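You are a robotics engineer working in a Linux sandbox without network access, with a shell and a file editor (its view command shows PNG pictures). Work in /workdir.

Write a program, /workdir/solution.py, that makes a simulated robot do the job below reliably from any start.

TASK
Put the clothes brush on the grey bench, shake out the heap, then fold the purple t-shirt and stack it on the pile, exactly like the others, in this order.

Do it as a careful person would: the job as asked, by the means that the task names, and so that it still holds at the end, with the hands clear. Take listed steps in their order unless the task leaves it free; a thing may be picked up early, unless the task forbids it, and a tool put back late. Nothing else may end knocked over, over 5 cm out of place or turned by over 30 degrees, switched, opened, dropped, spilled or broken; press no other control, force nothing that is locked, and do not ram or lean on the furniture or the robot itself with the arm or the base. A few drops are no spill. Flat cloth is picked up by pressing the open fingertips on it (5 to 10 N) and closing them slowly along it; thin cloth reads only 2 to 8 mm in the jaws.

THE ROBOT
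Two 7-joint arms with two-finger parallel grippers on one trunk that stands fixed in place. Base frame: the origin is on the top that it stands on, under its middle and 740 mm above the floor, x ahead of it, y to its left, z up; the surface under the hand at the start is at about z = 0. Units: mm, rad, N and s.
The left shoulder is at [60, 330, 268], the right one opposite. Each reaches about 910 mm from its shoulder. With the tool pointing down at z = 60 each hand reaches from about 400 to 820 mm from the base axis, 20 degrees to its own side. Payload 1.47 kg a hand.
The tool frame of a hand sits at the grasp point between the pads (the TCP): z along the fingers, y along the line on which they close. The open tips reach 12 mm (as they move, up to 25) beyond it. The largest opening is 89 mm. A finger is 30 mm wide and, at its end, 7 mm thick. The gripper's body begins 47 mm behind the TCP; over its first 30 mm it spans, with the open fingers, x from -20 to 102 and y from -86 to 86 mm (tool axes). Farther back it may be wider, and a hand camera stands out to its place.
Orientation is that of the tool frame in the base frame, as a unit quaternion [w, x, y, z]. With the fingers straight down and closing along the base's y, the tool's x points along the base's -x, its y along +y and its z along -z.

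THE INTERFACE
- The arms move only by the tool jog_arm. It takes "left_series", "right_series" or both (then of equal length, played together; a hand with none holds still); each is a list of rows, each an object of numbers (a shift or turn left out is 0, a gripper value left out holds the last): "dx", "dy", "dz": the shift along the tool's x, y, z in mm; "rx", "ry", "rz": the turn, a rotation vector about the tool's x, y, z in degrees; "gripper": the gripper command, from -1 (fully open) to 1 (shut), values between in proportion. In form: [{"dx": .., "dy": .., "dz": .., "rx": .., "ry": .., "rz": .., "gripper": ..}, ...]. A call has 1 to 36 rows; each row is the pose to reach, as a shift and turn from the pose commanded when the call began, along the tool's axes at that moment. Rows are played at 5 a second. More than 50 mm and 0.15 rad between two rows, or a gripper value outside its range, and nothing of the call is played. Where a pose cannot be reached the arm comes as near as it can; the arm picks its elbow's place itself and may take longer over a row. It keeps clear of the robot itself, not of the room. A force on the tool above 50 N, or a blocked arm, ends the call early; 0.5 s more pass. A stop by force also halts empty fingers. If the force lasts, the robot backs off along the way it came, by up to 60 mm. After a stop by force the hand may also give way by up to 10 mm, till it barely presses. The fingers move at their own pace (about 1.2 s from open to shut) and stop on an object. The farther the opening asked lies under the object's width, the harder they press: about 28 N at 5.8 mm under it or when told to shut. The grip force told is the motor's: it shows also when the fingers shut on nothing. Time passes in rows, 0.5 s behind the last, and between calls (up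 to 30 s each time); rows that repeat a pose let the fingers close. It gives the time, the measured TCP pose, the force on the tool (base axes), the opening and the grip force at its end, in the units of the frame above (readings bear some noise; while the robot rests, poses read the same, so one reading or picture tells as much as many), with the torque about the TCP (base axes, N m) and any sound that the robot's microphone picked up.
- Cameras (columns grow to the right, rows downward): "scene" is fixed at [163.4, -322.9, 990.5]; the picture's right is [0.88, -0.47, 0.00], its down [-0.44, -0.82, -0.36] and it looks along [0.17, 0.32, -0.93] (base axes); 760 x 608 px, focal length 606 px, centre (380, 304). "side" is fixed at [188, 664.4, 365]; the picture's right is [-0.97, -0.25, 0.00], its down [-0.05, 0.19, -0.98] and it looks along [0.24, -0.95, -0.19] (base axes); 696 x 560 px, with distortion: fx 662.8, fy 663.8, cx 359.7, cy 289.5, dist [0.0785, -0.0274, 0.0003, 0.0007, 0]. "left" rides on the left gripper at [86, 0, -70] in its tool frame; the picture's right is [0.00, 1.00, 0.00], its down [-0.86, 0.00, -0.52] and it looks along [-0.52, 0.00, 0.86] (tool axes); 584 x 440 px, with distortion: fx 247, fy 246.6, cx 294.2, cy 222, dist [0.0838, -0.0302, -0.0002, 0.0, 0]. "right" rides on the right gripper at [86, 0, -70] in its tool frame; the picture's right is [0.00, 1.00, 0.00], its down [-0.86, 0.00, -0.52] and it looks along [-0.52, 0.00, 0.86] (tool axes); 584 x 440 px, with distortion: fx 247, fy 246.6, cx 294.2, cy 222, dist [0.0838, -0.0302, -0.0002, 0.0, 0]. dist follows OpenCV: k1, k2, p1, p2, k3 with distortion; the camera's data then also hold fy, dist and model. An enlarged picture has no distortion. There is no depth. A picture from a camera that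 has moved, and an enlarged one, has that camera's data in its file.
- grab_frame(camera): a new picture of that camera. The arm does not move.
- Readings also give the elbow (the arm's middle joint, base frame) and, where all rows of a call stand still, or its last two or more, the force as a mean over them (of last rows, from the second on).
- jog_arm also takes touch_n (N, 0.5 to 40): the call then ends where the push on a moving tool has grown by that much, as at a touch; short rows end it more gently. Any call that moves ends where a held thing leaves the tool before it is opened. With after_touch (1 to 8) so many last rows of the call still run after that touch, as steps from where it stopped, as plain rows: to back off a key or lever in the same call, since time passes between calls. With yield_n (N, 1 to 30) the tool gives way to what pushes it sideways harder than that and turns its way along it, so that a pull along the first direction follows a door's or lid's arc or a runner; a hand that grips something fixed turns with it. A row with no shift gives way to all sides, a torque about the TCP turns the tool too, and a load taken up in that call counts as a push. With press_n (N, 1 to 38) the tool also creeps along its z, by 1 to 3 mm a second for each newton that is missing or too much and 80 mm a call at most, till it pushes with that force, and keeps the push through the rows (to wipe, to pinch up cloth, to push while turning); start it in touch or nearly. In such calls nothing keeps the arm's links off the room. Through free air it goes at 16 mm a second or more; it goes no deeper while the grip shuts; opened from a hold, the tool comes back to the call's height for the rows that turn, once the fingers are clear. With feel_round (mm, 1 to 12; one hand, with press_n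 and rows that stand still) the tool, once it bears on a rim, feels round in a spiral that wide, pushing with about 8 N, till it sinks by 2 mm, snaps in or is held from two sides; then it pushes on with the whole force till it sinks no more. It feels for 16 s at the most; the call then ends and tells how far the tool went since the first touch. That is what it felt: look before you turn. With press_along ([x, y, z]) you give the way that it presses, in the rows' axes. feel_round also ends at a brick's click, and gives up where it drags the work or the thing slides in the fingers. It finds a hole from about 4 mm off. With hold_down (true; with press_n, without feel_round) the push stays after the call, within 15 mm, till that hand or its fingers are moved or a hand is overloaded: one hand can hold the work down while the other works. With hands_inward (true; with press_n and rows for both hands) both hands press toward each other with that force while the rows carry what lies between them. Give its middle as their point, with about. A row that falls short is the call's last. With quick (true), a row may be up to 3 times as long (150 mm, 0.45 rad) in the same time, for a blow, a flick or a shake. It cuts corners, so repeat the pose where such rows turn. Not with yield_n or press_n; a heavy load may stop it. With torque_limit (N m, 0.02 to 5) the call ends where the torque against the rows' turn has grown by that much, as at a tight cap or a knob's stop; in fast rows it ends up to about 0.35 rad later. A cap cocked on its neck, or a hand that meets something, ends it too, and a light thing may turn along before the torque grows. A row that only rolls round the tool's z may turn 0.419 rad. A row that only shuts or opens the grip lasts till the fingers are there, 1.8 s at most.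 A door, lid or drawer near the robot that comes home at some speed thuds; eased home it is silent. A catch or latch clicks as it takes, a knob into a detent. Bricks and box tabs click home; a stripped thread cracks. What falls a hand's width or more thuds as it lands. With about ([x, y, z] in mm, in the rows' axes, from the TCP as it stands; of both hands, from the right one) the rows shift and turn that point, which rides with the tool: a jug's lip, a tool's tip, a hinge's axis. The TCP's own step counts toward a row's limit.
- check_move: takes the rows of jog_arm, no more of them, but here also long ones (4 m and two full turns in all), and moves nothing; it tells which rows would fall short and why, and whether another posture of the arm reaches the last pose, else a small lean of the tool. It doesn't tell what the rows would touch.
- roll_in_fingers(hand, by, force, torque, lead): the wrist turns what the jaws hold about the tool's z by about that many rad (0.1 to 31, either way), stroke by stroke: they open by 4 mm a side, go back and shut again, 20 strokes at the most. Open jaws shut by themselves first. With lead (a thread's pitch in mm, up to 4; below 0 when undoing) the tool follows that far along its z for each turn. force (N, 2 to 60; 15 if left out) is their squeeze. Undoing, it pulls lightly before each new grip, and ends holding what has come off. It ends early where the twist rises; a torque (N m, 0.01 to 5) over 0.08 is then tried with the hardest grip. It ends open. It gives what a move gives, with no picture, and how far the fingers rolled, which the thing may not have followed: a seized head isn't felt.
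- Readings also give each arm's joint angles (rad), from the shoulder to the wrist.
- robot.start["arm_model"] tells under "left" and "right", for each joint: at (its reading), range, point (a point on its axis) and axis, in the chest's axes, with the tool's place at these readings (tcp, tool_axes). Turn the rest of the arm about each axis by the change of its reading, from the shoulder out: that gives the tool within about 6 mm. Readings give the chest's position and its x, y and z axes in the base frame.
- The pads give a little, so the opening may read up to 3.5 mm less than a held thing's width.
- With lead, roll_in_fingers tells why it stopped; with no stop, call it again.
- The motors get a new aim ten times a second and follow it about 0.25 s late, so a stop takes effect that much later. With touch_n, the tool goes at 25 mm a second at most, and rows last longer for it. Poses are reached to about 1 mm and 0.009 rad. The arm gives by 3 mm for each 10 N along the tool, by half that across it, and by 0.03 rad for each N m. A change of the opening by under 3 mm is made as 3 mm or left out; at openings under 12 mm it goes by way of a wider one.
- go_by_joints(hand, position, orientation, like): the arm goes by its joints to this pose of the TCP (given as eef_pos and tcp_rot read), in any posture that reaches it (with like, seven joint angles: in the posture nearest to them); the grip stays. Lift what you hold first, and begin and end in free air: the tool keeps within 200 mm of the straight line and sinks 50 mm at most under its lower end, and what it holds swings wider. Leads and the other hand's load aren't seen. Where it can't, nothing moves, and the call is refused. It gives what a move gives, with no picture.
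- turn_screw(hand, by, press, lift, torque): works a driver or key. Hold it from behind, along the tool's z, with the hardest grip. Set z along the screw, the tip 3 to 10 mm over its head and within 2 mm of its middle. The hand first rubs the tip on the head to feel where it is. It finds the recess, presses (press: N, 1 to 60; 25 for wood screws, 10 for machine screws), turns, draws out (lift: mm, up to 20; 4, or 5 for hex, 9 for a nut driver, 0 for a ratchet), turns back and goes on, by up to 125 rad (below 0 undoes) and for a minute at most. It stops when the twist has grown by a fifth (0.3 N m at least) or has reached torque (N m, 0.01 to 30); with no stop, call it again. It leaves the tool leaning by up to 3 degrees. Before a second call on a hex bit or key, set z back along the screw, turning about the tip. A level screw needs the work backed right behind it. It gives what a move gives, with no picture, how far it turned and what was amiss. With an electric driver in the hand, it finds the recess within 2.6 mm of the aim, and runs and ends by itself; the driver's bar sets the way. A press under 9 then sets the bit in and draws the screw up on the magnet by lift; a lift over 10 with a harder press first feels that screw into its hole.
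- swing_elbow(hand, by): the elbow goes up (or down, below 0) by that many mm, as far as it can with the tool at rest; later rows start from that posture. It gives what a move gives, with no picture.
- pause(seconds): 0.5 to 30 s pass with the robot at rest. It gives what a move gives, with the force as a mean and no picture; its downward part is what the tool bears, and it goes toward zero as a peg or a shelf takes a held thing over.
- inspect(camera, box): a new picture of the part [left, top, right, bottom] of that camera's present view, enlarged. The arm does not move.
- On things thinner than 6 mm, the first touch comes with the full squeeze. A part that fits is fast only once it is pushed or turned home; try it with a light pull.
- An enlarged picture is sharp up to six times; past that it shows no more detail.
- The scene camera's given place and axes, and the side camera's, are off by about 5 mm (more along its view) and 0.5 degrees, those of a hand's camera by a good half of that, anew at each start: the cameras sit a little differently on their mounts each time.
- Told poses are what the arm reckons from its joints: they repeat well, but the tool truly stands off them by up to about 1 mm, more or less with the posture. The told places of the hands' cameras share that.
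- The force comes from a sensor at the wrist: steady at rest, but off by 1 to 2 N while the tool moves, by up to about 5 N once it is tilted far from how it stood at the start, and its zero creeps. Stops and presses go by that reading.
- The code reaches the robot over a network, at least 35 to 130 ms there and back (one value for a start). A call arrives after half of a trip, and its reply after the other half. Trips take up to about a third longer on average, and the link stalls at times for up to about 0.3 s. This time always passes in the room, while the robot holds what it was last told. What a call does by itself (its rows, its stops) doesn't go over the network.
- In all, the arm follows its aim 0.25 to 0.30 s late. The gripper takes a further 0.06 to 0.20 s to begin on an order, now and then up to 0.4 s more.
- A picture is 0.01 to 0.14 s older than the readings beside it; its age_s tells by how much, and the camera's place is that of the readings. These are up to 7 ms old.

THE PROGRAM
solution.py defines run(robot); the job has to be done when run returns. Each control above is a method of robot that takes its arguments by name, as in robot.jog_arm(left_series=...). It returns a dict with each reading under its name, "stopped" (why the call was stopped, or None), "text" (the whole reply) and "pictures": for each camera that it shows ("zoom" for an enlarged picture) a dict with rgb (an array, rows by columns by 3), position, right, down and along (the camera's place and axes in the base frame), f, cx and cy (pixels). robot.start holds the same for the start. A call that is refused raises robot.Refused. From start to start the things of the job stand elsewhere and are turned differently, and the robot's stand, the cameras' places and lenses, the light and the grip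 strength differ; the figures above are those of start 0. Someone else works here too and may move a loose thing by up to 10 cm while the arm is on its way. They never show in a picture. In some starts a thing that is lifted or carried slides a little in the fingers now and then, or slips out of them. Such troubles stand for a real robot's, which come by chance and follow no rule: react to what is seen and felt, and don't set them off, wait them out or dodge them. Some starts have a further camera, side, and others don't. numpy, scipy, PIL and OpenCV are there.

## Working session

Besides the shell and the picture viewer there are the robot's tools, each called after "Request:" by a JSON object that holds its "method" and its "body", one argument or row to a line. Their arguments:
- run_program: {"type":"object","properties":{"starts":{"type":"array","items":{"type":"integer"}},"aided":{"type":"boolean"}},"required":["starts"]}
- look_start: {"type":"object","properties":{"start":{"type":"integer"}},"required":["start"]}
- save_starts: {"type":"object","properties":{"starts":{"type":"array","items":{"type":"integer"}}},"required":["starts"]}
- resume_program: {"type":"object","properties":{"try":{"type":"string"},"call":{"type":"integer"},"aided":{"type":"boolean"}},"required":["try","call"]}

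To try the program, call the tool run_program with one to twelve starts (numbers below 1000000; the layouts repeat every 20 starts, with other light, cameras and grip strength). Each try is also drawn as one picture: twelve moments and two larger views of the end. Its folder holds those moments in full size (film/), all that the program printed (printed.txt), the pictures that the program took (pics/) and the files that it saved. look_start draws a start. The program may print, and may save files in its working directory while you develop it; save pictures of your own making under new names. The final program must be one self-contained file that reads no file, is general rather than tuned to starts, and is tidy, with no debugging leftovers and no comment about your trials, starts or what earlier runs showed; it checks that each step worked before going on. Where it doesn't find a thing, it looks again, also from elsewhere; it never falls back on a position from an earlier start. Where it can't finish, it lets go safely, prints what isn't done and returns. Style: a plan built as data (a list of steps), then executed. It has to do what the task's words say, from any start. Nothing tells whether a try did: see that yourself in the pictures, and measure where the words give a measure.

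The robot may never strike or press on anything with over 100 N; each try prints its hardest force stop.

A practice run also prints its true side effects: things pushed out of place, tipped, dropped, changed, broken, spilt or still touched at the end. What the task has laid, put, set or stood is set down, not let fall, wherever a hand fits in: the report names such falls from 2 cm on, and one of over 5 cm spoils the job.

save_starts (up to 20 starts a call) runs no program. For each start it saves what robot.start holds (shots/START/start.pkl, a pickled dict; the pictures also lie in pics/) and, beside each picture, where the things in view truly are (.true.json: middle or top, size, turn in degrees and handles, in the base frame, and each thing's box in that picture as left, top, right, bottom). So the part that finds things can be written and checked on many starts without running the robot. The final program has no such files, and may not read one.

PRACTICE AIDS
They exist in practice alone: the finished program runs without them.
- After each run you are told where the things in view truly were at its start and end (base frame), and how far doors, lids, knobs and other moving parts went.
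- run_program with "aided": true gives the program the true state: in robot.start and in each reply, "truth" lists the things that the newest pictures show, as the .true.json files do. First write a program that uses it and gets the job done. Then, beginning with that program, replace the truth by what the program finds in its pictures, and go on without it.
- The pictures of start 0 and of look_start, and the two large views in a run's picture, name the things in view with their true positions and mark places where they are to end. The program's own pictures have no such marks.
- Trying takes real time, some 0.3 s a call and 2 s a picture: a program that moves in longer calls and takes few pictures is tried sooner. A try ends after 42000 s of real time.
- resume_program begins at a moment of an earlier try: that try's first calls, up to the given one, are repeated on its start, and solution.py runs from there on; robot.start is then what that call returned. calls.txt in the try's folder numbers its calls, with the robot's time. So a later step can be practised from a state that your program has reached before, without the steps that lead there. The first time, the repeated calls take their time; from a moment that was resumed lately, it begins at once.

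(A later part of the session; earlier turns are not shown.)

View /tmp/m0.png

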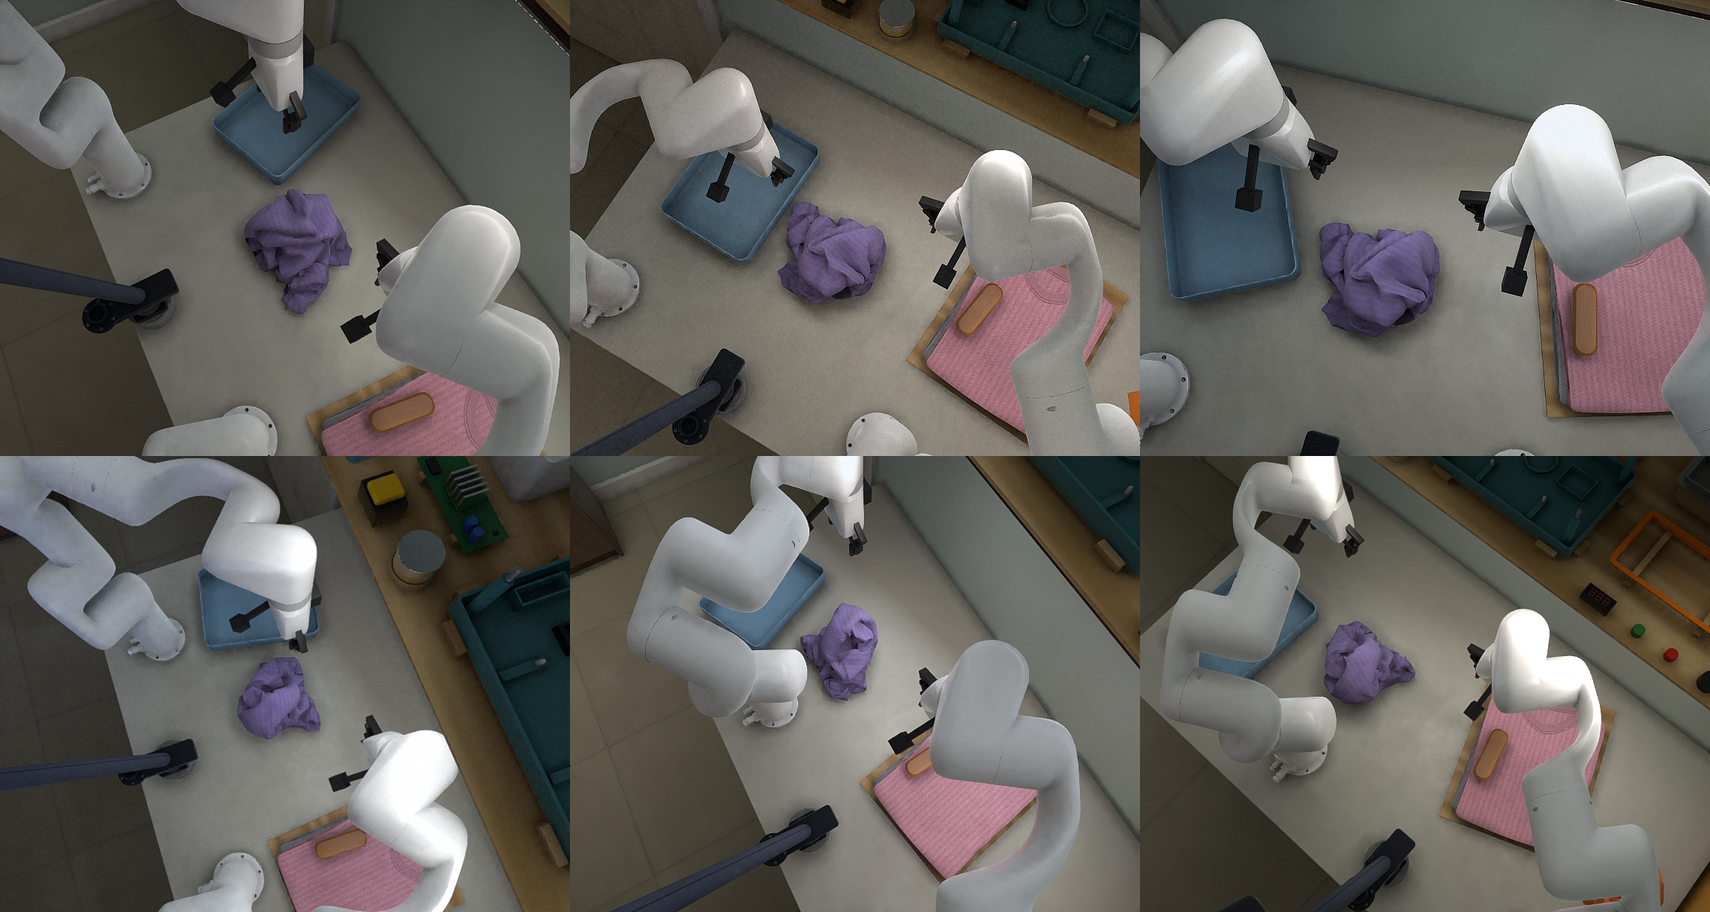

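View /tmp/m6.png

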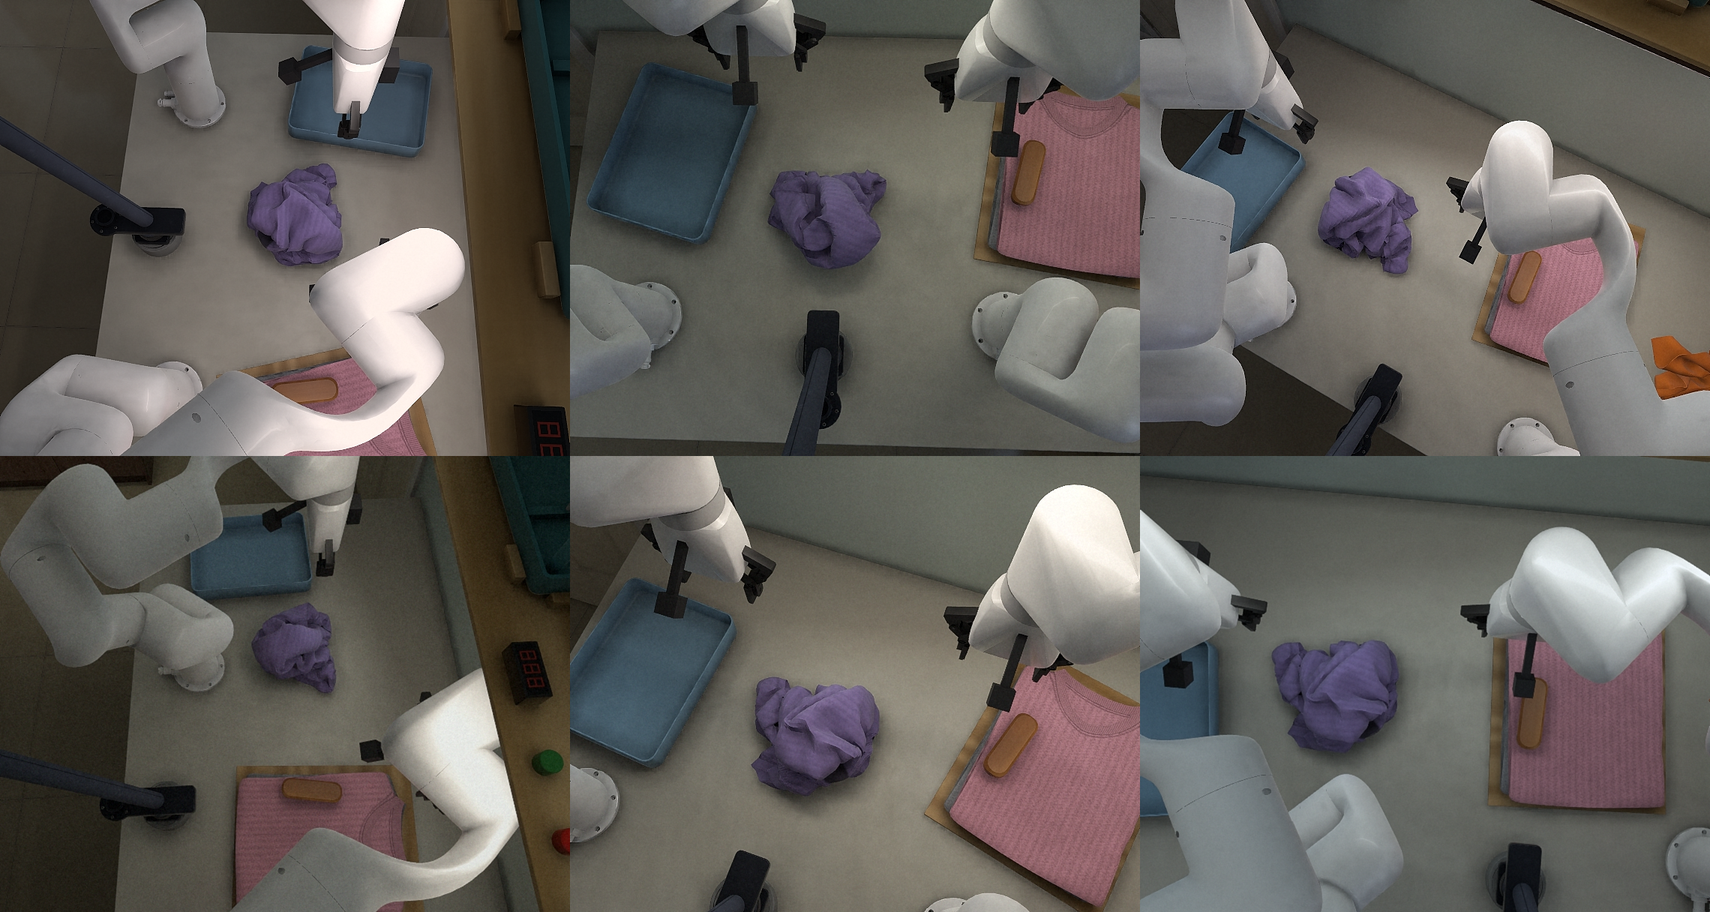

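View /tmp/m12.png

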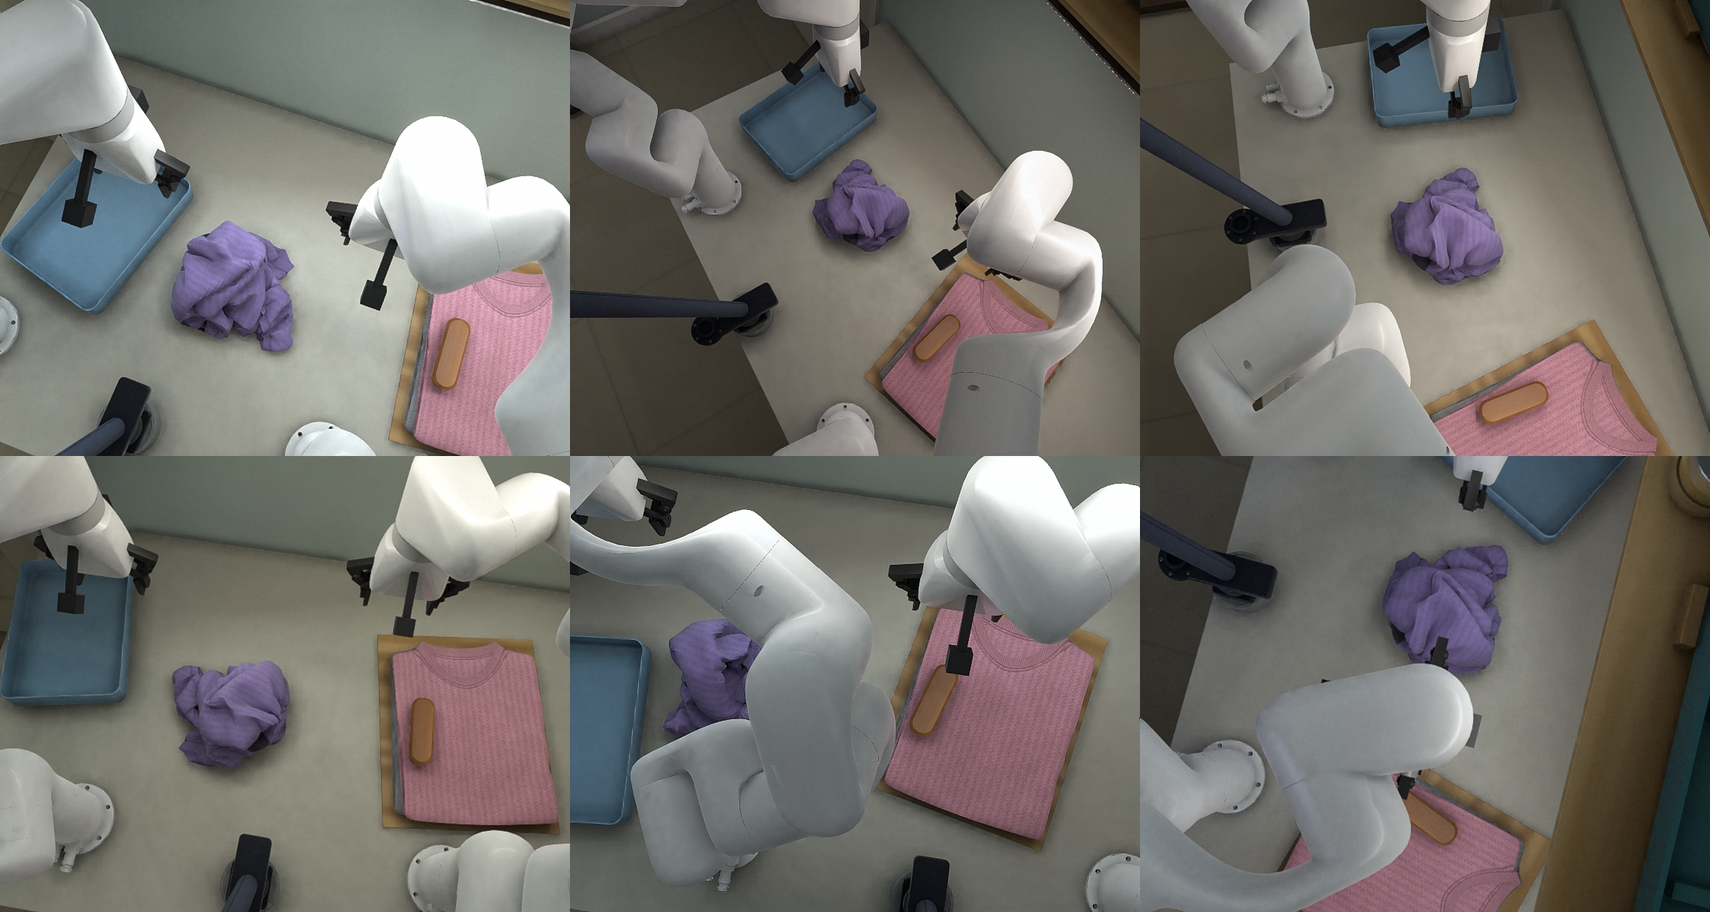

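```bash
cd /workdir; cat > tab.py <<'E'
import json,glob,pickle,numpy as np
for s in range(20):
    T={}
    for f in glob.glob(f'shots/{s}/pics/*.true.json'):
        for t in json.load(open(f))['things']: T[t['name']]=t
    st=pickle.load(open(f'shots/{s}/start.pkl','rb'))
    print('==',s,'scene',st['pictures']['scene']['position'],st['pictures']['scene']['f'],'side' ,st['pictures'].get('side',{}).get('position'), 'L',st['left_eef_pos'],'R',st['right_eef_pos'], st['arm_model']['left']['point'][0],st['chest position'])
    for n,t in sorted(T.items()):
        if n.startswith('purple'): print('  ',n,t['centre'],t['top_z'],t['own_corners'],t['neck'],t['lies_open'])
        else: print('  ',n,t.get('centre',t.get('top')),t.get('size'),t.get('yaw'),t.get('foot_top_z'))
E
python3 tab.py
```

```text
== 0 scene [ 163.4 -322.9  990.5] 606.0 side [188.  664.4 365. ] L [374.8, 113.9, 337.3] R [370.3, -276.5, 337.3] [60.0, 330.0, 0.0] [0.2, -0.1, 268.1]
   clothes brush [345.0, -422.0, 59.0] [126.0, 42.0, 30.0] -9.0 [44.0, 74.0]
   folded grey t-shirt [379.0, -522.0, 14.0] [286.0, 372.0, 20.0] -95.0 [1.0, 27.0]
   folded pink t-shirt [363.0, -523.0, 34.0] [286.0, 372.0, 20.0] -92.0 [25.0, 44.0]
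   grey bench [345.0, -253.0, 0.0] [1380.0, 780.0] -90.0 None
   laundry tray [478.0, 282.0, 25.0] [310.0, 230.0, 50.0] -161.0 [0.0, 50.0]
   purple t-shirt [337.0, -20.0, 44.0] 144.0 [[243.0, -28.0, 3.0], [347.0, -2.0, 2.0], [256.0, -145.0, 12.0], [268.0, 39.0, 1.0]] [446.0, -52.0, 4.0] 0.12
   shirt board [369.0, -519.0, 3.0] [320.0, 390.0, 5.0] -93.0 [0.0, 5.0]
== 1 scene [ 100.3 -258.2 1345.8] 835.2 side [ 71.  603.3 509.6] L [377.3, 104.1, 303.2] R [415.5, -279.0, 377.5] [60.0, 330.0, 0.0] [0.2, 0.0, 267.9]
   clothes brush [396.0, -383.0, 59.0] [126.0, 42.0, 30.0] -11.0 [44.0, 74.0]
   folded grey t-shirt [426.0, -486.0, 14.0] [286.0, 372.0, 20.0] -97.0 [1.0, 27.0]
   folded pink t-shirt [409.0, -484.0, 34.0] [286.0, 372.0, 20.0] -94.0 [25.0, 44.0]
   grey bench [345.0, -253.0, 0.0] [1380.0, 780.0] -90.0 None
   laundry tray [401.0, 203.0, 25.0] [310.0, 230.0, 50.0] 177.0 [0.0, 50.0]
   purple t-shirt [353.0, -65.0, 44.0] 144.0 [[447.0, -58.0, 3.0], [343.0, -84.0, 2.0], [434.0, 59.0, 12.0], [422.0, -125.0, 1.0]] [244.0, -34.0, 4.0] 0.12
   shirt board [416.0, -480.0, 3.0] [320.0, 390.0, 5.0] -95.0 [0.0, 5.0]
== 2 scene [ 187.8 -121.5 1025.1] 732.2 side [ 266.4 1035.8  553.1] L [441.2, 139.9, 285.0] R [414.9, -204.4, 318.5] [60.0, 330.0, 0.0] [0.1, 0.1, 268.0]
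   clothes brush [362.0, -379.0, 59.0] [126.0, 42.0, 30.0] 10.0 [44.0, 74.0]
   folded grey t-shirt [423.0, -459.0, 14.0] [286.0, 372.0, 20.0] -76.0 [1.0, 27.0]
   folded pink t-shirt [412.0, -468.0, 34.0] [286.0, 372.0, 20.0] -73.0 [25.0, 44.0]
   grey bench [345.0, -203.0, 0.0] [1380.0, 780.0] -90.0 None
   laundry tray [402.0, 306.0, 25.0] [310.0, 230.0, 50.0] -153.0 [0.0, 50.0]
   purple t-shirt [353.0, -15.0, 44.0] 144.0 [[447.0, -8.0, 3.0], [343.0, -34.0, 2.0], [434.0, 109.0, 12.0], [422.0, -75.0, 1.0]] [244.0, 16.0, 4.0] 0.12
   shirt board [417.0, -462.0, 3.0] [320.0, 390.0, 5.0] -74.0 [0.0, 5.0]
== 3 scene [ 265.7 -124.2 1072.8] 533.0 side [263.4 793.6 348.9] L [363.6, 145.4, 315.1] R [430.4, -169.5, 300.1] [60.0, 330.0, 0.0] [0.1, 0.1, 268.0]
   clothes brush [324.0, -326.0, 59.0] [126.0, 42.0, 30.0] -2.0 [44.0, 74.0]
   folded grey t-shirt [369.0, -413.0, 14.0] [286.0, 372.0, 20.0] -88.0 [1.0, 27.0]
   folded pink t-shirt [354.0, -423.0, 34.0] [286.0, 372.0, 20.0] -85.0 [25.0, 44.0]
   grey bench [295.0, -153.0, 0.0] [1380.0, 780.0] -90.0 None
   laundry tray [343.0, 330.0, 25.0] [310.0, 230.0, 50.0] 168.0 [0.0, 50.0]
   purple t-shirt [302.0, 59.0, 54.0] 166.0 [[384.0, 20.0, 2.0], [360.0, 38.0, 2.0], [390.0, 107.0, 26.0], [379.0, 100.0, 1.0]] [273.0, 68.0, 87.0] 0.1
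   shirt board [360.0, -419.0, 3.0] [320.0, 390.0, 5.0] -86.0 [0.0, 5.0]
== 4 scene [ 123.1  -17.9 1066.7] 535.0 side [-736.7  680.4  650. ] L [387.0, 510.7, 308.1] R [318.7, 32.9, 392.3] [60.0, 330.0, 0.0] [0.0, -0.1, 267.9]
   clothes brush [336.0, 6.0, 59.0] [126.0, 42.0, 30.0] 4.0 [44.0, 74.0]
   folded grey t-shirt [389.0, -74.0, 14.0] [286.0, 372.0, 20.0] -81.0 [1.0, 27.0]
   folded pink t-shirt [376.0, -88.0, 34.0] [286.0, 372.0, 20.0] -79.0 [25.0, 44.0]
   grey bench [295.0, 147.0, 0.0] [1380.0, 780.0] -90.0 None
   laundry tray [181.0, 650.0, 25.0] [310.0, 230.0, 50.0] -156.0 [0.0, 50.0]
   purple t-shirt [287.0, 356.0, 54.0] 166.0 [[205.0, 394.0, 2.0], [230.0, 377.0, 2.0], [199.0, 307.0, 26.0], [211.0, 314.0, 1.0]] [317.0, 346.0, 87.0] 0.1
   shirt board [382.0, -83.0, 3.0] [320.0, 390.0, 5.0] -80.0 [0.0, 5.0]
== 5 scene [  42.   -73.  1413.6] 792.0 side [-55.3 917.4 561.2] L [412.4, 487.2, 351.9] R [390.2, 33.9, 330.7] [60.0, 330.0, 0.0] [-0.0, -0.1, 268.0]
   clothes brush [334.0, -23.0, 59.0] [126.0, 42.0, 30.0] 14.0 [44.0, 74.0]
   folded grey t-shirt [400.0, -104.0, 14.0] [286.0, 372.0, 20.0] -71.0 [1.0, 27.0]
   folded pink t-shirt [390.0, -108.0, 34.0] [286.0, 372.0, 20.0] -69.0 [25.0, 44.0]
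   grey bench [295.0, 147.0, 0.0] [1380.0, 780.0] -90.0 None
   laundry tray [196.0, 656.0, 25.0] [310.0, 230.0, 50.0] 177.0 [0.0, 50.0]
   purple t-shirt [302.0, 359.0, 54.0] 166.0 [[384.0, 320.0, 2.0], [360.0, 338.0, 2.0], [390.0, 407.0, 26.0], [379.0, 400.0, 1.0]] [273.0, 368.0, 88.0] 0.1
   shirt board [395.0, -102.0, 3.0] [320.0, 390.0, 5.0] -70.0 [0.0, 5.0]
== 6 scene [ 291.8 -297.9 1007.1] 636.8 side [205.8 750.1 447.7] L [373.3, 119.4, 348.9] R [423.9, -185.6, 280.3] [60.0, 330.0, 0.0] [-0.0, 0.1, 268.0]
   clothes brush [322.0, -316.0, 59.0] [126.0, 42.0, 30.0] 8.0 [44.0, 74.0]
   folded grey t-shirt [380.0, -396.0, 14.0] [286.0, 372.0, 20.0] -78.0 [1.0, 27.0]
   folded pink t-shirt [368.0, -406.0, 34.0] [286.0, 372.0, 20.0] -75.0 [25.0, 44.0]
   grey bench [295.0, -153.0, 0.0] [1380.0, 780.0] -90.0 None
   laundry tray [443.0, 338.0, 25.0] [310.0, 230.0, 50.0] 171.0 [0.0, 50.0]
   purple t-shirt [303.0, 34.0, 44.0] 144.0 [[397.0, 42.0, 3.0], [293.0, 16.0, 2.0], [384.0, 159.0, 12.0], [372.0, -25.0, 1.0]] [194.0, 66.0, 4.0] 0.12
   shirt board [373.0, -401.0, 3.0] [320.0, 390.0, 5.0] -76.0 [0.0, 5.0]
== 7 scene [  17.7  -52.3 1033.7] 736.3 side [435.1 665.6 565.4] L [384.6, 77.3, 378.0] R [329.7, -211.6, 383.4] [60.0, 330.0, 0.0] [-0.0, 0.0, 268.0]
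   clothes brush [337.0, -364.0, 59.0] [126.0, 42.0, 30.0] -15.0 [44.0, 74.0]
   folded grey t-shirt [361.0, -466.0, 14.0] [286.0, 372.0, 20.0] -100.0 [1.0, 27.0]
   folded pink t-shirt [345.0, -465.0, 34.0] [286.0, 372.0, 20.0] -98.0 [25.0, 44.0]
   grey bench [245.0, -203.0, 0.0] [1380.0, 780.0] -90.0 None
   laundry tray [372.0, 302.0, 25.0] [310.0, 230.0, 50.0] 164.0 [0.0, 50.0]
   purple t-shirt [252.0, 9.0, 54.0] 166.0 [[335.0, -30.0, 2.0], [310.0, -12.0, 2.0], [340.0, 57.0, 26.0], [329.0, 50.0, 1.0]] [223.0, 18.0, 87.0] 0.1
== 8 scene [ 146.6  -44.8 1059.6] 596.7 side [624.  817.5 563.7] L [355.4, 349.8, 369.8] R [390.0, -34.7, 312.5] [60.0, 330.0, 0.0] [0.1, -0.1, 268.0]
   clothes brush [381.0, -162.0, 59.0] [126.0, 42.0, 30.0] 3.0 [44.0, 74.0]
   folded grey t-shirt [433.0, -241.0, 14.0] [286.0, 372.0, 20.0] -83.0 [1.0, 27.0]
   folded pink t-shirt [420.0, -256.0, 34.0] [286.0, 372.0, 20.0] -80.0 [25.0, 44.0]
   grey bench [345.0, -3.0, 0.0] [1380.0, 780.0] -90.0 None
   laundry tray [259.0, 565.0, 25.0] [310.0, 230.0, 50.0] 176.0 [0.0, 50.0]
   purple t-shirt [336.0, 230.0, 44.0] 144.0 [[243.0, 222.0, 3.0], [347.0, 248.0, 2.0], [256.0, 105.0, 12.0], [268.0, 289.0, 1.0]] [446.0, 198.0, 4.0] 0.12
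   shirt board [426.0, -251.0, 3.0] [320.0, 390.0, 5.0] -81.0 [0.0, 5.0]
== 9 scene [ 249.9 -144.3 1039.6] 612.4 side [ 108.5 1006.1  486.8] L [345.3, 407.6, 339.1] R [463.1, 0.3, 345.9] [60.0, 330.0, 0.0] [0.1, 0.0, 268.1]
   clothes brush [310.0, 10.0, 59.0] [126.0, 42.0, 30.0] -9.0 [44.0, 74.0]
   folded grey t-shirt [345.0, -89.0, 14.0] [286.0, 372.0, 20.0] -94.0 [1.0, 27.0]
   folded pink t-shirt [328.0, -90.0, 34.0] [286.0, 372.0, 20.0] -92.0 [25.0, 44.0]
   grey bench [295.0, 147.0, 0.0] [1380.0, 780.0] -90.0 None
   laundry tray [194.0, 644.0, 25.0] [310.0, 230.0, 50.0] -177.0 [0.0, 50.0]
   purple t-shirt [303.0, 358.0, 54.0] 166.0 [[384.0, 320.0, 2.0], [360.0, 338.0, 2.0], [391.0, 407.0, 26.0], [379.0, 400.0, 1.0]] [273.0, 368.0, 88.0] 0.1
   shirt board [335.0, -87.0, 3.0] [320.0, 390.0, 5.0] -93.0 [0.0, 5.0]
== 10 scene [  34.  -168.7  995.3] 769.8 side [422.9 721.9 419.3] L [369.1, 130.7, 351.7] R [390.3, -248.5, 331.1] [60.0, 330.0, 0.0] [-0.0, 0.0, 268.3]
   clothes brush [379.0, -331.0, 59.0] [126.0, 42.0, 30.0] -20.0 [44.0, 74.0]
   folded grey t-shirt [393.0, -429.0, 14.0] [286.0, 372.0, 20.0] -105.0 [1.0, 27.0]
   folded pink t-shirt [378.0, -433.0, 34.0] [286.0, 372.0, 20.0] -103.0 [25.0, 44.0]
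   grey bench [295.0, -203.0, 0.0] [1380.0, 780.0] -90.0 None
   laundry tray [318.0, 335.0, 25.0] [310.0, 230.0, 50.0] 175.0 [0.0, 50.0]
   purple t-shirt [303.0, -16.0, 44.0] 144.0 [[397.0, -8.0, 3.0], [293.0, -34.0, 2.0], [384.0, 109.0, 12.0], [372.0, -75.0, 1.0]] [194.0, 16.0, 4.0] 0.12
   shirt board [385.0, -431.0, 3.0] [320.0, 390.0, 5.0] -104.0 [0.0, 5.0]
== 11 scene [ 185.4  167.6 1093.2] 790.9 side [-10.6 982.6 424. ] L [352.5, 464.4, 342.7] R [387.2, 60.2, 281.4] [60.0, 330.0, 0.0] [-0.2, -0.0, 268.0]
   clothes brush [292.0, -1.0, 59.0] [126.0, 42.0, 30.0] -3.0 [44.0, 74.0]
   folded grey t-shirt [335.0, -90.0, 14.0] [286.0, 372.0, 20.0] -89.0 [1.0, 27.0]
   folded pink t-shirt [320.0, -99.0, 34.0] [286.0, 372.0, 20.0] -86.0 [25.0, 44.0]
   grey bench [295.0, 147.0, 0.0] [1380.0, 780.0] -90.0 None
   laundry tray [203.0, 674.0, 25.0] [310.0, 230.0, 50.0] -171.0 [0.0, 50.0]
   purple t-shirt [303.0, 334.0, 44.0] 144.0 [[397.0, 342.0, 3.0], [293.0, 316.0, 2.0], [384.0, 459.0, 12.0], [372.0, 275.0, 1.0]] [194.0, 366.0, 4.0] 0.12
   shirt board [326.0, -95.0, 3.0] [320.0, 390.0, 5.0] -87.0 [0.0, 5.0]
== 12 scene [ 107.4 -233.4 1024.4] 720.6 side [-758.4 -619.6  449.5] L [317.9, 39.3, 385.3] R [357.8, -293.9, 323.9] [60.0, 330.0, 0.0] [-0.0, -0.1, 268.1]
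   clothes brush [302.0, -481.0, 59.0] [126.0, 42.0, 30.0] -1.0 [44.0, 74.0]
   folded grey t-shirt [349.0, -566.0, 14.0] [286.0, 372.0, 20.0] -86.0 [1.0, 27.0]
   folded pink t-shirt [335.0, -578.0, 34.0] [286.0, 372.0, 20.0] -84.0 [25.0, 44.0]
   grey bench [295.0, -303.0, 0.0] [1380.0, 780.0] -90.0 None
   laundry tray [325.0, 215.0, 25.0] [310.0, 230.0, 50.0] 166.0 [0.0, 50.0]
   purple t-shirt [287.0, -70.0, 44.0] 144.0 [[193.0, -78.0, 3.0], [297.0, -52.0, 2.0], [206.0, -195.0, 12.0], [218.0, -11.0, 1.0]] [396.0, -102.0, 4.0] 0.12
   shirt board [341.0, -573.0, 3.0] [320.0, 390.0, 5.0] -85.0 [0.0, 5.0]
== 13 scene [ 141.1 -239.  1026.6] 570.2 side [ 247.1 1168.7  485. ] L [389.7, 249.7, 320.9] R [433.6, -162.5, 301.9] [60.0, 330.0, 0.0] [0.1, 0.0, 268.0]
   clothes brush [331.0, -261.0, 59.0] [126.0, 42.0, 30.0] 12.0 [44.0, 74.0]
   folded grey t-shirt [395.0, -342.0, 14.0] [286.0, 372.0, 20.0] -73.0 [1.0, 27.0]
   folded pink t-shirt [384.0, -348.0, 34.0] [286.0, 372.0, 20.0] -71.0 [25.0, 44.0]
   grey bench [345.0, -103.0, 0.0] [1380.0, 780.0] -90.0 None
   laundry tray [367.0, 392.0, 25.0] [310.0, 230.0, 50.0] -169.0 [0.0, 50.0]
   purple t-shirt [353.0, 85.0, 44.0] 144.0 [[447.0, 92.0, 3.0], [343.0, 66.0, 2.0], [434.0, 209.0, 12.0], [422.0, 25.0, 1.0]] [244.0, 116.0, 4.0] 0.12
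   shirt board [389.0, -342.0, 3.0] [320.0, 390.0, 5.0] -72.0 [0.0, 5.0]
== 14 scene [ 188.5 -404.6 1093.5] 744.8 side [156.2 630.5 456.2] L [316.6, 49.2, 384.6] R [269.1, -670.9, 278.0] [60.0, 330.0, 0.0] [-0.1, -0.1, 268.0]
   clothes brush [345.0, -404.0, 59.0] [126.0, 42.0, 30.0] 9.0 [44.0, 74.0]
   folded grey t-shirt [404.0, -484.0, 14.0] [286.0, 372.0, 20.0] -77.0 [1.0, 27.0]
   folded pink t-shirt [393.0, -494.0, 34.0] [286.0, 372.0, 20.0] -74.0 [25.0, 44.0]
   grey bench [295.0, -253.0, 0.0] [1380.0, 780.0] -90.0 None
   orange cloth [306.0, -827.0, 20.0] None None None
   purple t-shirt [303.0, -66.0, 44.0] 144.0 [[397.0, -58.0, 3.0], [293.0, -84.0, 2.0], [384.0, 59.0, 12.0], [372.0, -125.0, 1.0]] [194.0, -34.0, 4.0] 0.12
   shirt board [398.0, -488.0, 3.0] [320.0, 390.0, 5.0] -75.0 [0.0, 5.0]
== 15 scene [ -15.   -58.8 1010.3] 725.4 side [182.3 787.2 514.1] L [378.8, 265.7, 327.0] R [434.2, -160.7, 295.3] [60.0, 330.0, 0.0] [-0.0, 0.1, 268.0]
   clothes brush [309.0, -259.0, 59.0] [126.0, 42.0, 30.0] 1.0 [44.0, 74.0]
   folded grey t-shirt [359.0, -339.0, 14.0] [286.0, 372.0, 20.0] -84.0 [1.0, 27.0]
   folded pink t-shirt [345.0, -354.0, 34.0] [286.0, 372.0, 20.0] -81.0 [25.0, 44.0]
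   grey bench [295.0, -103.0, 0.0] [1380.0, 780.0] -90.0 None
   laundry tray [418.0, 451.0, 25.0] [310.0, 230.0, 50.0] -168.0 [0.0, 50.0]
   purple t-shirt [303.0, 84.0, 44.0] 144.0 [[397.0, 92.0, 3.0], [293.0, 66.0, 2.0], [384.0, 209.0, 12.0], [372.0, 25.0, 1.0]] [194.0, 116.0, 4.0] 0.12
   shirt board [351.0, -349.0, 3.0] [320.0, 390.0, 5.0] -83.0 [0.0, 5.0]
== 16 scene [ 132.   123.7 1083.2] 835.2 side [ 64.6 979.9 535. ] L [427.0, 452.6, 385.3] R [389.3, 41.6, 358.3] [60.0, 330.0, 0.0] [-0.2, 0.1, 268.1]
   clothes brush [319.0, 25.0, 59.0] [126.0, 42.0, 30.0] -18.0 [44.0, 74.0]
   folded grey t-shirt [337.0, -74.0, 14.0] [286.0, 372.0, 20.0] -103.0 [1.0, 27.0]
   folded pink t-shirt [321.0, -76.0, 34.0] [286.0, 372.0, 20.0] -101.0 [25.0, 44.0]
   grey bench [295.0, 147.0, 0.0] [1380.0, 780.0] -90.0 None
   purple t-shirt [288.0, 356.0, 54.0] 166.0 [[205.0, 394.0, 2.0], [230.0, 376.0, 2.0], [200.0, 307.0, 26.0], [211.0, 314.0, 1.0]] [317.0, 346.0, 87.0] 0.1
   shirt board [328.0, -74.0, 3.0] [320.0, 390.0, 5.0] -102.0 [0.0, 5.0]
== 17 scene [ 369.3 -148.7 1043.4] 788.6 side [571.2 721.2 448.8] L [353.5, 168.5, 338.7] R [362.7, -146.6, 353.3] [60.0, 330.0, 0.0] [0.1, 0.3, 268.0]
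   clothes brush [401.0, -300.0, 59.0] [126.0, 42.0, 30.0] -21.0 [44.0, 74.0]
   folded grey t-shirt [412.0, -396.0, 14.0] [286.0, 372.0, 20.0] -107.0 [1.0, 27.0]
   folded pink t-shirt [397.0, -402.0, 34.0] [286.0, 372.0, 20.0] -104.0 [25.0, 44.0]
   grey bench [345.0, -153.0, 0.0] [1380.0, 780.0] -90.0 None
   laundry tray [409.0, 368.0, 25.0] [310.0, 230.0, 50.0] 153.0 [0.0, 50.0]
   purple t-shirt [353.0, 35.0, 44.0] 144.0 [[447.0, 42.0, 3.0], [343.0, 16.0, 2.0], [434.0, 159.0, 12.0], [422.0, -25.0, 1.0]] [244.0, 66.0, 4.0] 0.12
   shirt board [404.0, -399.0, 3.0] [320.0, 390.0, 5.0] -105.0 [0.0, 5.0]
== 18 scene [ 107.8 -237.2 1381.9] 835.2 side [233.3 736.  414.5] L [376.9, 105.0, 326.4] R [345.0, -185.7, 369.3] [60.0, 330.0, 0.0] [-0.1, -0.0, 267.9]
   clothes brush [363.0, -345.0, 59.0] [126.0, 42.0, 30.0] -10.0 [44.0, 74.0]
   folded grey t-shirt [397.0, -445.0, 14.0] [286.0, 372.0, 20.0] -95.0 [1.0, 27.0]
   folded pink t-shirt [380.0, -445.0, 34.0] [286.0, 372.0, 20.0] -92.0 [25.0, 44.0]
   grey bench [295.0, -203.0, 0.0] [1380.0, 780.0] -90.0 None
   laundry tray [437.0, 322.0, 25.0] [310.0, 230.0, 50.0] -172.0 [0.0, 50.0]
   purple t-shirt [302.0, 9.0, 54.0] 166.0 [[384.0, -30.0, 2.0], [360.0, -12.0, 2.0], [390.0, 57.0, 26.0], [379.0, 50.0, 1.0]] [273.0, 18.0, 87.0] 0.1
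   shirt board [387.0, -441.0, 3.0] [320.0, 390.0, 5.0] -94.0 [0.0, 5.0]
== 19 scene [ 281.2 -385.  1019.4] 527.6 side [284.1 644.5 424.2] L [463.3, -8.1, 329.2] R [438.5, -348.1, 286.6] [60.0, 330.0, 0.0] [-0.1, -0.0, 267.9]
   clothes brush [350.0, -455.0, 59.0] [126.0, 42.0, 30.0] -19.0 [44.0, 74.0]
   folded grey t-shirt [366.0, -553.0, 14.0] [286.0, 372.0, 20.0] -105.0 [1.0, 27.0]
   folded pink t-shirt [351.0, -557.0, 34.0] [286.0, 372.0, 20.0] -102.0 [25.0, 44.0]
   grey bench [345.0, -303.0, 0.0] [1380.0, 780.0] -90.0 None
   laundry tray [423.0, 168.0, 25.0] [310.0, 230.0, 50.0] -171.0 [0.0, 50.0]
   purple t-shirt [338.0, -94.0, 54.0] 166.0 [[256.0, -56.0, 2.0], [280.0, -73.0, 2.0], [250.0, -143.0, 26.0], [261.0, -136.0, 1.0]] [367.0, -104.0, 87.0] 0.1
   shirt board [358.0, -554.0, 3.0] [320.0, 390.0, 5.0] -103.0 [0.0, 5.0]
```

Request:
{"method": "look_start", "body": {
  "start": 4
}}

```text
clock: 0.0
left_eef_pos: [387.0, 510.7, 308.1]
left_tcp_rot: [0.0, 0.0, 1.0, 0.0]
left_force: [0.0, 0.0, 0.0]
left_torque: [0.0, 0.0, 0.0]
left_finger_gap: 88.8
left_grip_force: 0.0
left_joint angles: [-1.1, -0.414, 0.49, 2.162, 0.195, 1.353, 2.456]
left_elbow: [47.9, 252.0, 554.7]
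right_eef_pos: [318.7, 32.9, 392.3]
right_tcp_rot: [0.0, 0.0, 1.0, 0.0]
right_force: [0.0, 0.0, 0.0]
right_torque: [0.0, 0.0, 0.0]
right_finger_gap: 88.8
right_grip_force: 0.0
right_joint angles: [0.859, -0.089, 0.087, 1.669, 0.007, 1.562, -2.197]
right_elbow: [73.8, -306.9, 565.1]
chest position: [0.0, -0.1, 267.9]
chest axes: [[1.0, 0.0004, 0.0], [-0.0004, 1.0, 0.0], [0.0, 0.0, 1.0]]
pictures: runs/002_start4/pics/000_scene.png, runs/002_start4/pics/000_right.png, runs/002_start4/pics/000_left.png, runs/002_start4/pics/000_side.png
```

```bash
cd /workdir; which gcc g++ cc clang tcc rustc; pip list 2>/dev/null; lscpu | head -20; df -h /workdir /tmp; python3 -c "
from PIL import Image
im=Image.new('RGB',(696*3,560*2))
for i,k in enumerate([4,12,8,2,13,17]):
    im.paste(Image.open(f'shots/{k}/pics/000_side.png'),(696*(i%3),560*(i//3)))
im.resize((1566,840),Image.LANCZOS).save(f'/tmp/m.png')
"
```

```text
Filesystem      Size  Used Avail Use% Mounted on
/dev/vda        252G  1.5G   80G   2% /
/dev/vda        252G  1.5G   80G   2% /which: no gcc in (/usr/local/sbin:/usr/local/bin:/usr/sbin:/usr/bin:/sbin:/bin)
which: no g++ in (/usr/local/sbin:/usr/local/bin:/usr/sbin:/usr/bin:/sbin:/bin)
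which: no cc in (/usr/local/sbin:/usr/local/bin:/usr/sbin:/usr/bin:/sbin:/bin)
which: no clang in (/usr/local/sbin:/usr/local/bin:/usr/sbin:/usr/bin:/sbin:/bin)
which: no tcc in (/usr/local/sbin:/usr/local/bin:/usr/sbin:/usr/bin:/sbin:/bin)
which: no rustc in (/usr/local/sbin:/usr/local/bin:/usr/sbin:/usr/bin:/sbin:/bin)
bash: lscpu: command not found
```

View /tmp/m.png

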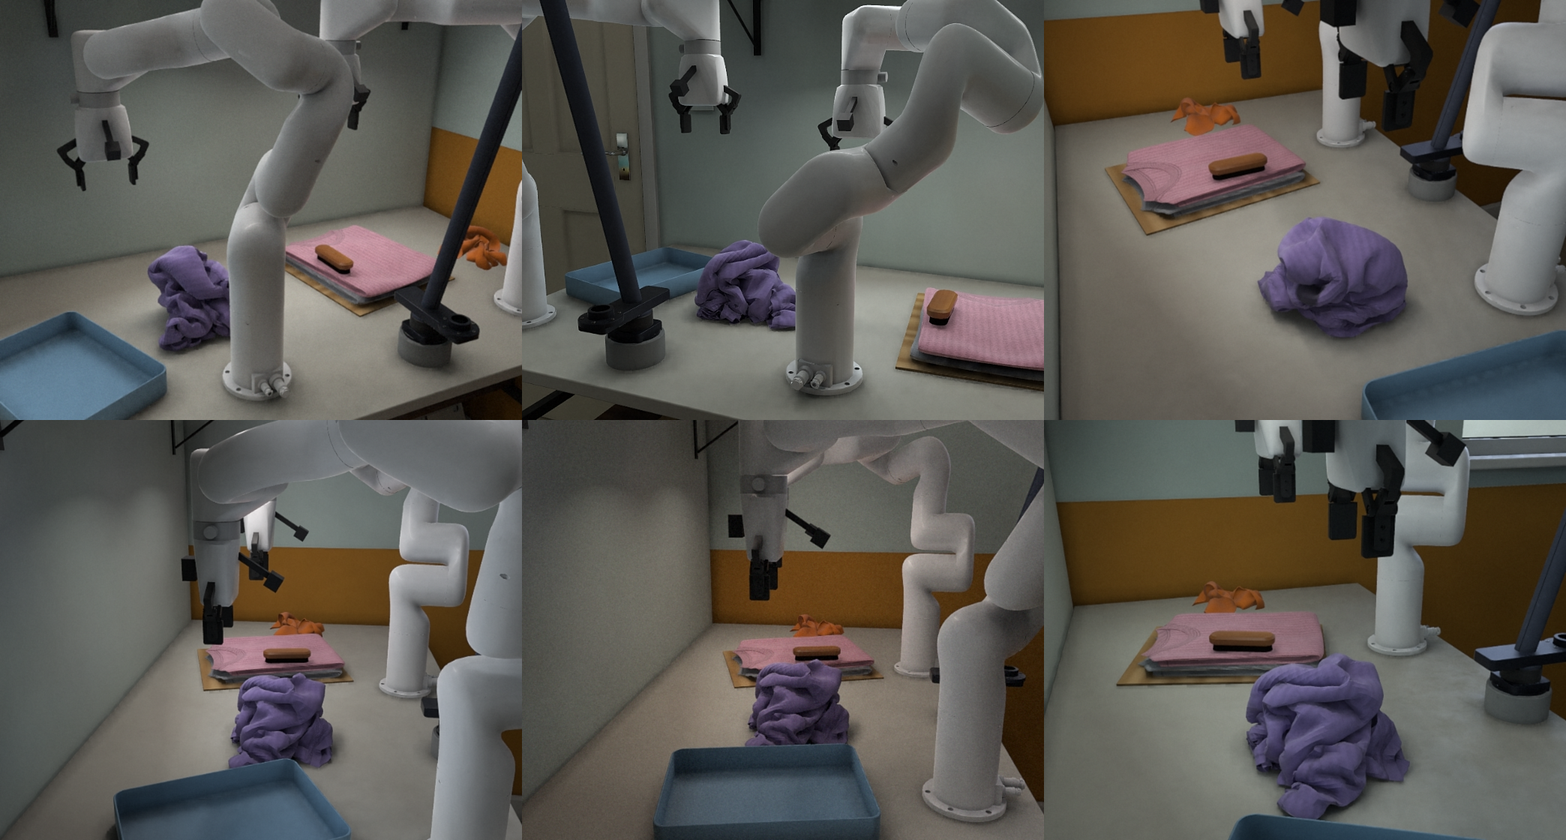

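View /workdir/runs/002_start4/pics/000_scene.png

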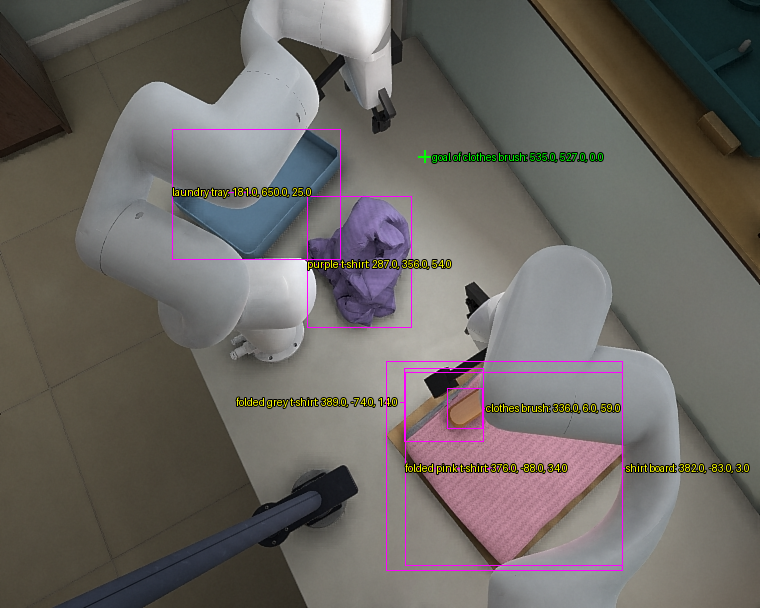

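```bash
mkdir -p /workdir/dev && cd /workdir/dev && cat > lib0.py <<'E'
import time, math
import numpy as np
import cv2
from scipy.spatial.transform import Rotation as Rot

def unit(v):
    v = np.asarray(v, float); return v / np.linalg.norm(v)
def q2R(q): return Rot.from_quat([q[1], q[2], q[3], q[0]]).as_matrix()
def R2q(R):
    q = Rot.from_matrix(R).as_quat(); return [float(q[3]), float(q[0]), float(q[1]), float(q[2])]
def frame(z, x):
    z = unit(z); x = np.asarray(x, float); x = unit(x - z * (x @ z))
    return np.column_stack([x, np.cross(z, x), z])
def down(yaw=0.0):
    a = math.radians(yaw); return frame([0, 0, -1], [-math.cos(a), -math.sin(a), 0])

class Bot:
    def __init__(s, robot):
        s.r = robot; s.last = robot.start; s.t0 = time.time()
    def pos(s, h): return np.array(s.last[h + '_eef_pos'], float)
    def rot(s, h): return q2R(s.last[h + '_tcp_rot'])
    def log(s, tag):
        l = s.last
        print(f"[{time.time()-s.t0:.0f}s clk {l['clock']}] {tag} stop={l['stopped']}", *[f"| {h[0]} {l[h+'_eef_pos']} F{l[h+'_force']} gap {l[h+'_finger_gap']} g{l[h+'_grip_force']}" for h in ('left','right')], flush=True)
    def play(s, paths, tag='', **kw):
        """paths: hand -> list of (pos, R, grip or None)"""
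        n = len(next(iter(paths.values())))
        for i in range(0, n, 36):
            a = {}
            for h, path in paths.items():
                p0, R0 = s.pos(h), s.rot(h); rows = []
                for p, R, g in path[i:i+36]:
                    d = R0.T @ (p - p0); r = np.degrees(Rot.from_matrix(R0.T @ R).as_rotvec())
                    row = dict(zip(('dx','dy','dz','rx','ry','rz'), map(float, [*d, *r])))
                    if g is not None: row['gripper'] = float(g)
                    rows.append(row)
                a[h + '_series'] = rows
            s.last = s.r.jog_arm(**a, **kw); s.log(tag)
            if s.last['stopped']: break
        return s.last
    def move(s, step=45., astep=0.13, tag='move', hold=0, grip=None, kw={}, **targets):
        n = 1; T = {}
        for h, t in targets.items():
            p, R = t if isinstance(t, tuple) else (t, None)
            p = s.pos(h) if p is None else np.array(p, float); R = s.rot(h) if R is None else R
            rv = Rot.from_matrix(s.rot(h).T @ R).as_rotvec()
            n = max(n, math.ceil(np.linalg.norm(p - s.pos(h)) / step), math.ceil(np.linalg.norm(rv) / astep))
            T[h] = (p, rv)
        paths = {h: [(s.pos(h) + (p - s.pos(h)) * min(1, i / n), s.rot(h) @ Rot.from_rotvec(rv * min(1, i / n)).as_matrix(), grip) for i in range(1, n + 1 + hold)] for h, (p, rv) in T.items()}
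        return s.play(paths, tag, **kw)
    def grip(s, g, *hands, n=1, **kw):
        return s.play({h: [(s.pos(h), s.rot(h), g)] * n for h in hands}, 'grip', **kw)
    def pic(s, cam):
        t = time.time(); r = s.r.grab_frame(camera=cam)
        print(f'pic {cam} {time.time()-t:.1f}s', [ {k:v for k,v in t.items() if k!='box'} for t in r.get('truth', []) if 'purple' in t['name']], flush=True)
        return r['pictures'][cam]
E
cat > e1.py <<'E'
def run(robot):
    import os, sys
    print(os.getcwd(), os.listdir('.'))
    b = Bot(robot)
    print(robot.start.get('truth'))
    heap = [t for t in robot.start['truth'] if 'purple' in t['name']][0]
    c = heap['centre']
    robot.inspect(camera='right', box=[40,120,260,260])
    b.move(right=([420,-450,330], down(0)), left=([c[0],c[1],250], down(0)))
    print(b.last['text']); print(b.last.keys(), list(b.last.get('pictures',{})))
    b.pic('right'); b.pic('left')
    b.move(left=[c[0],c[1],90], step=25)
    b.grip(1,'left')
    b.move(left=[c[0],c[1],400], step=35)
    b.pic('side')
    b.move(left=([c[0]+50,c[1],750], frame([0.5,-1,0],[0,0,1])), step=35)
    b.move(right=([350,-400,400], frame([0,1,-0.0],[0,0,1])), step=45)
    b.pic('side'); b.pic('right'); b.pic('scene'); b.pic('left')
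E
cat > mk.sh <<'E'
#!/bin/bash
cd /workdir/dev; cat "$@" > ../solution.py; python3 -m py_compile ../solution.py
E
chmod +x mk.sh; ./mk.sh lib0.py e1.py
```

```text
(no output)
```

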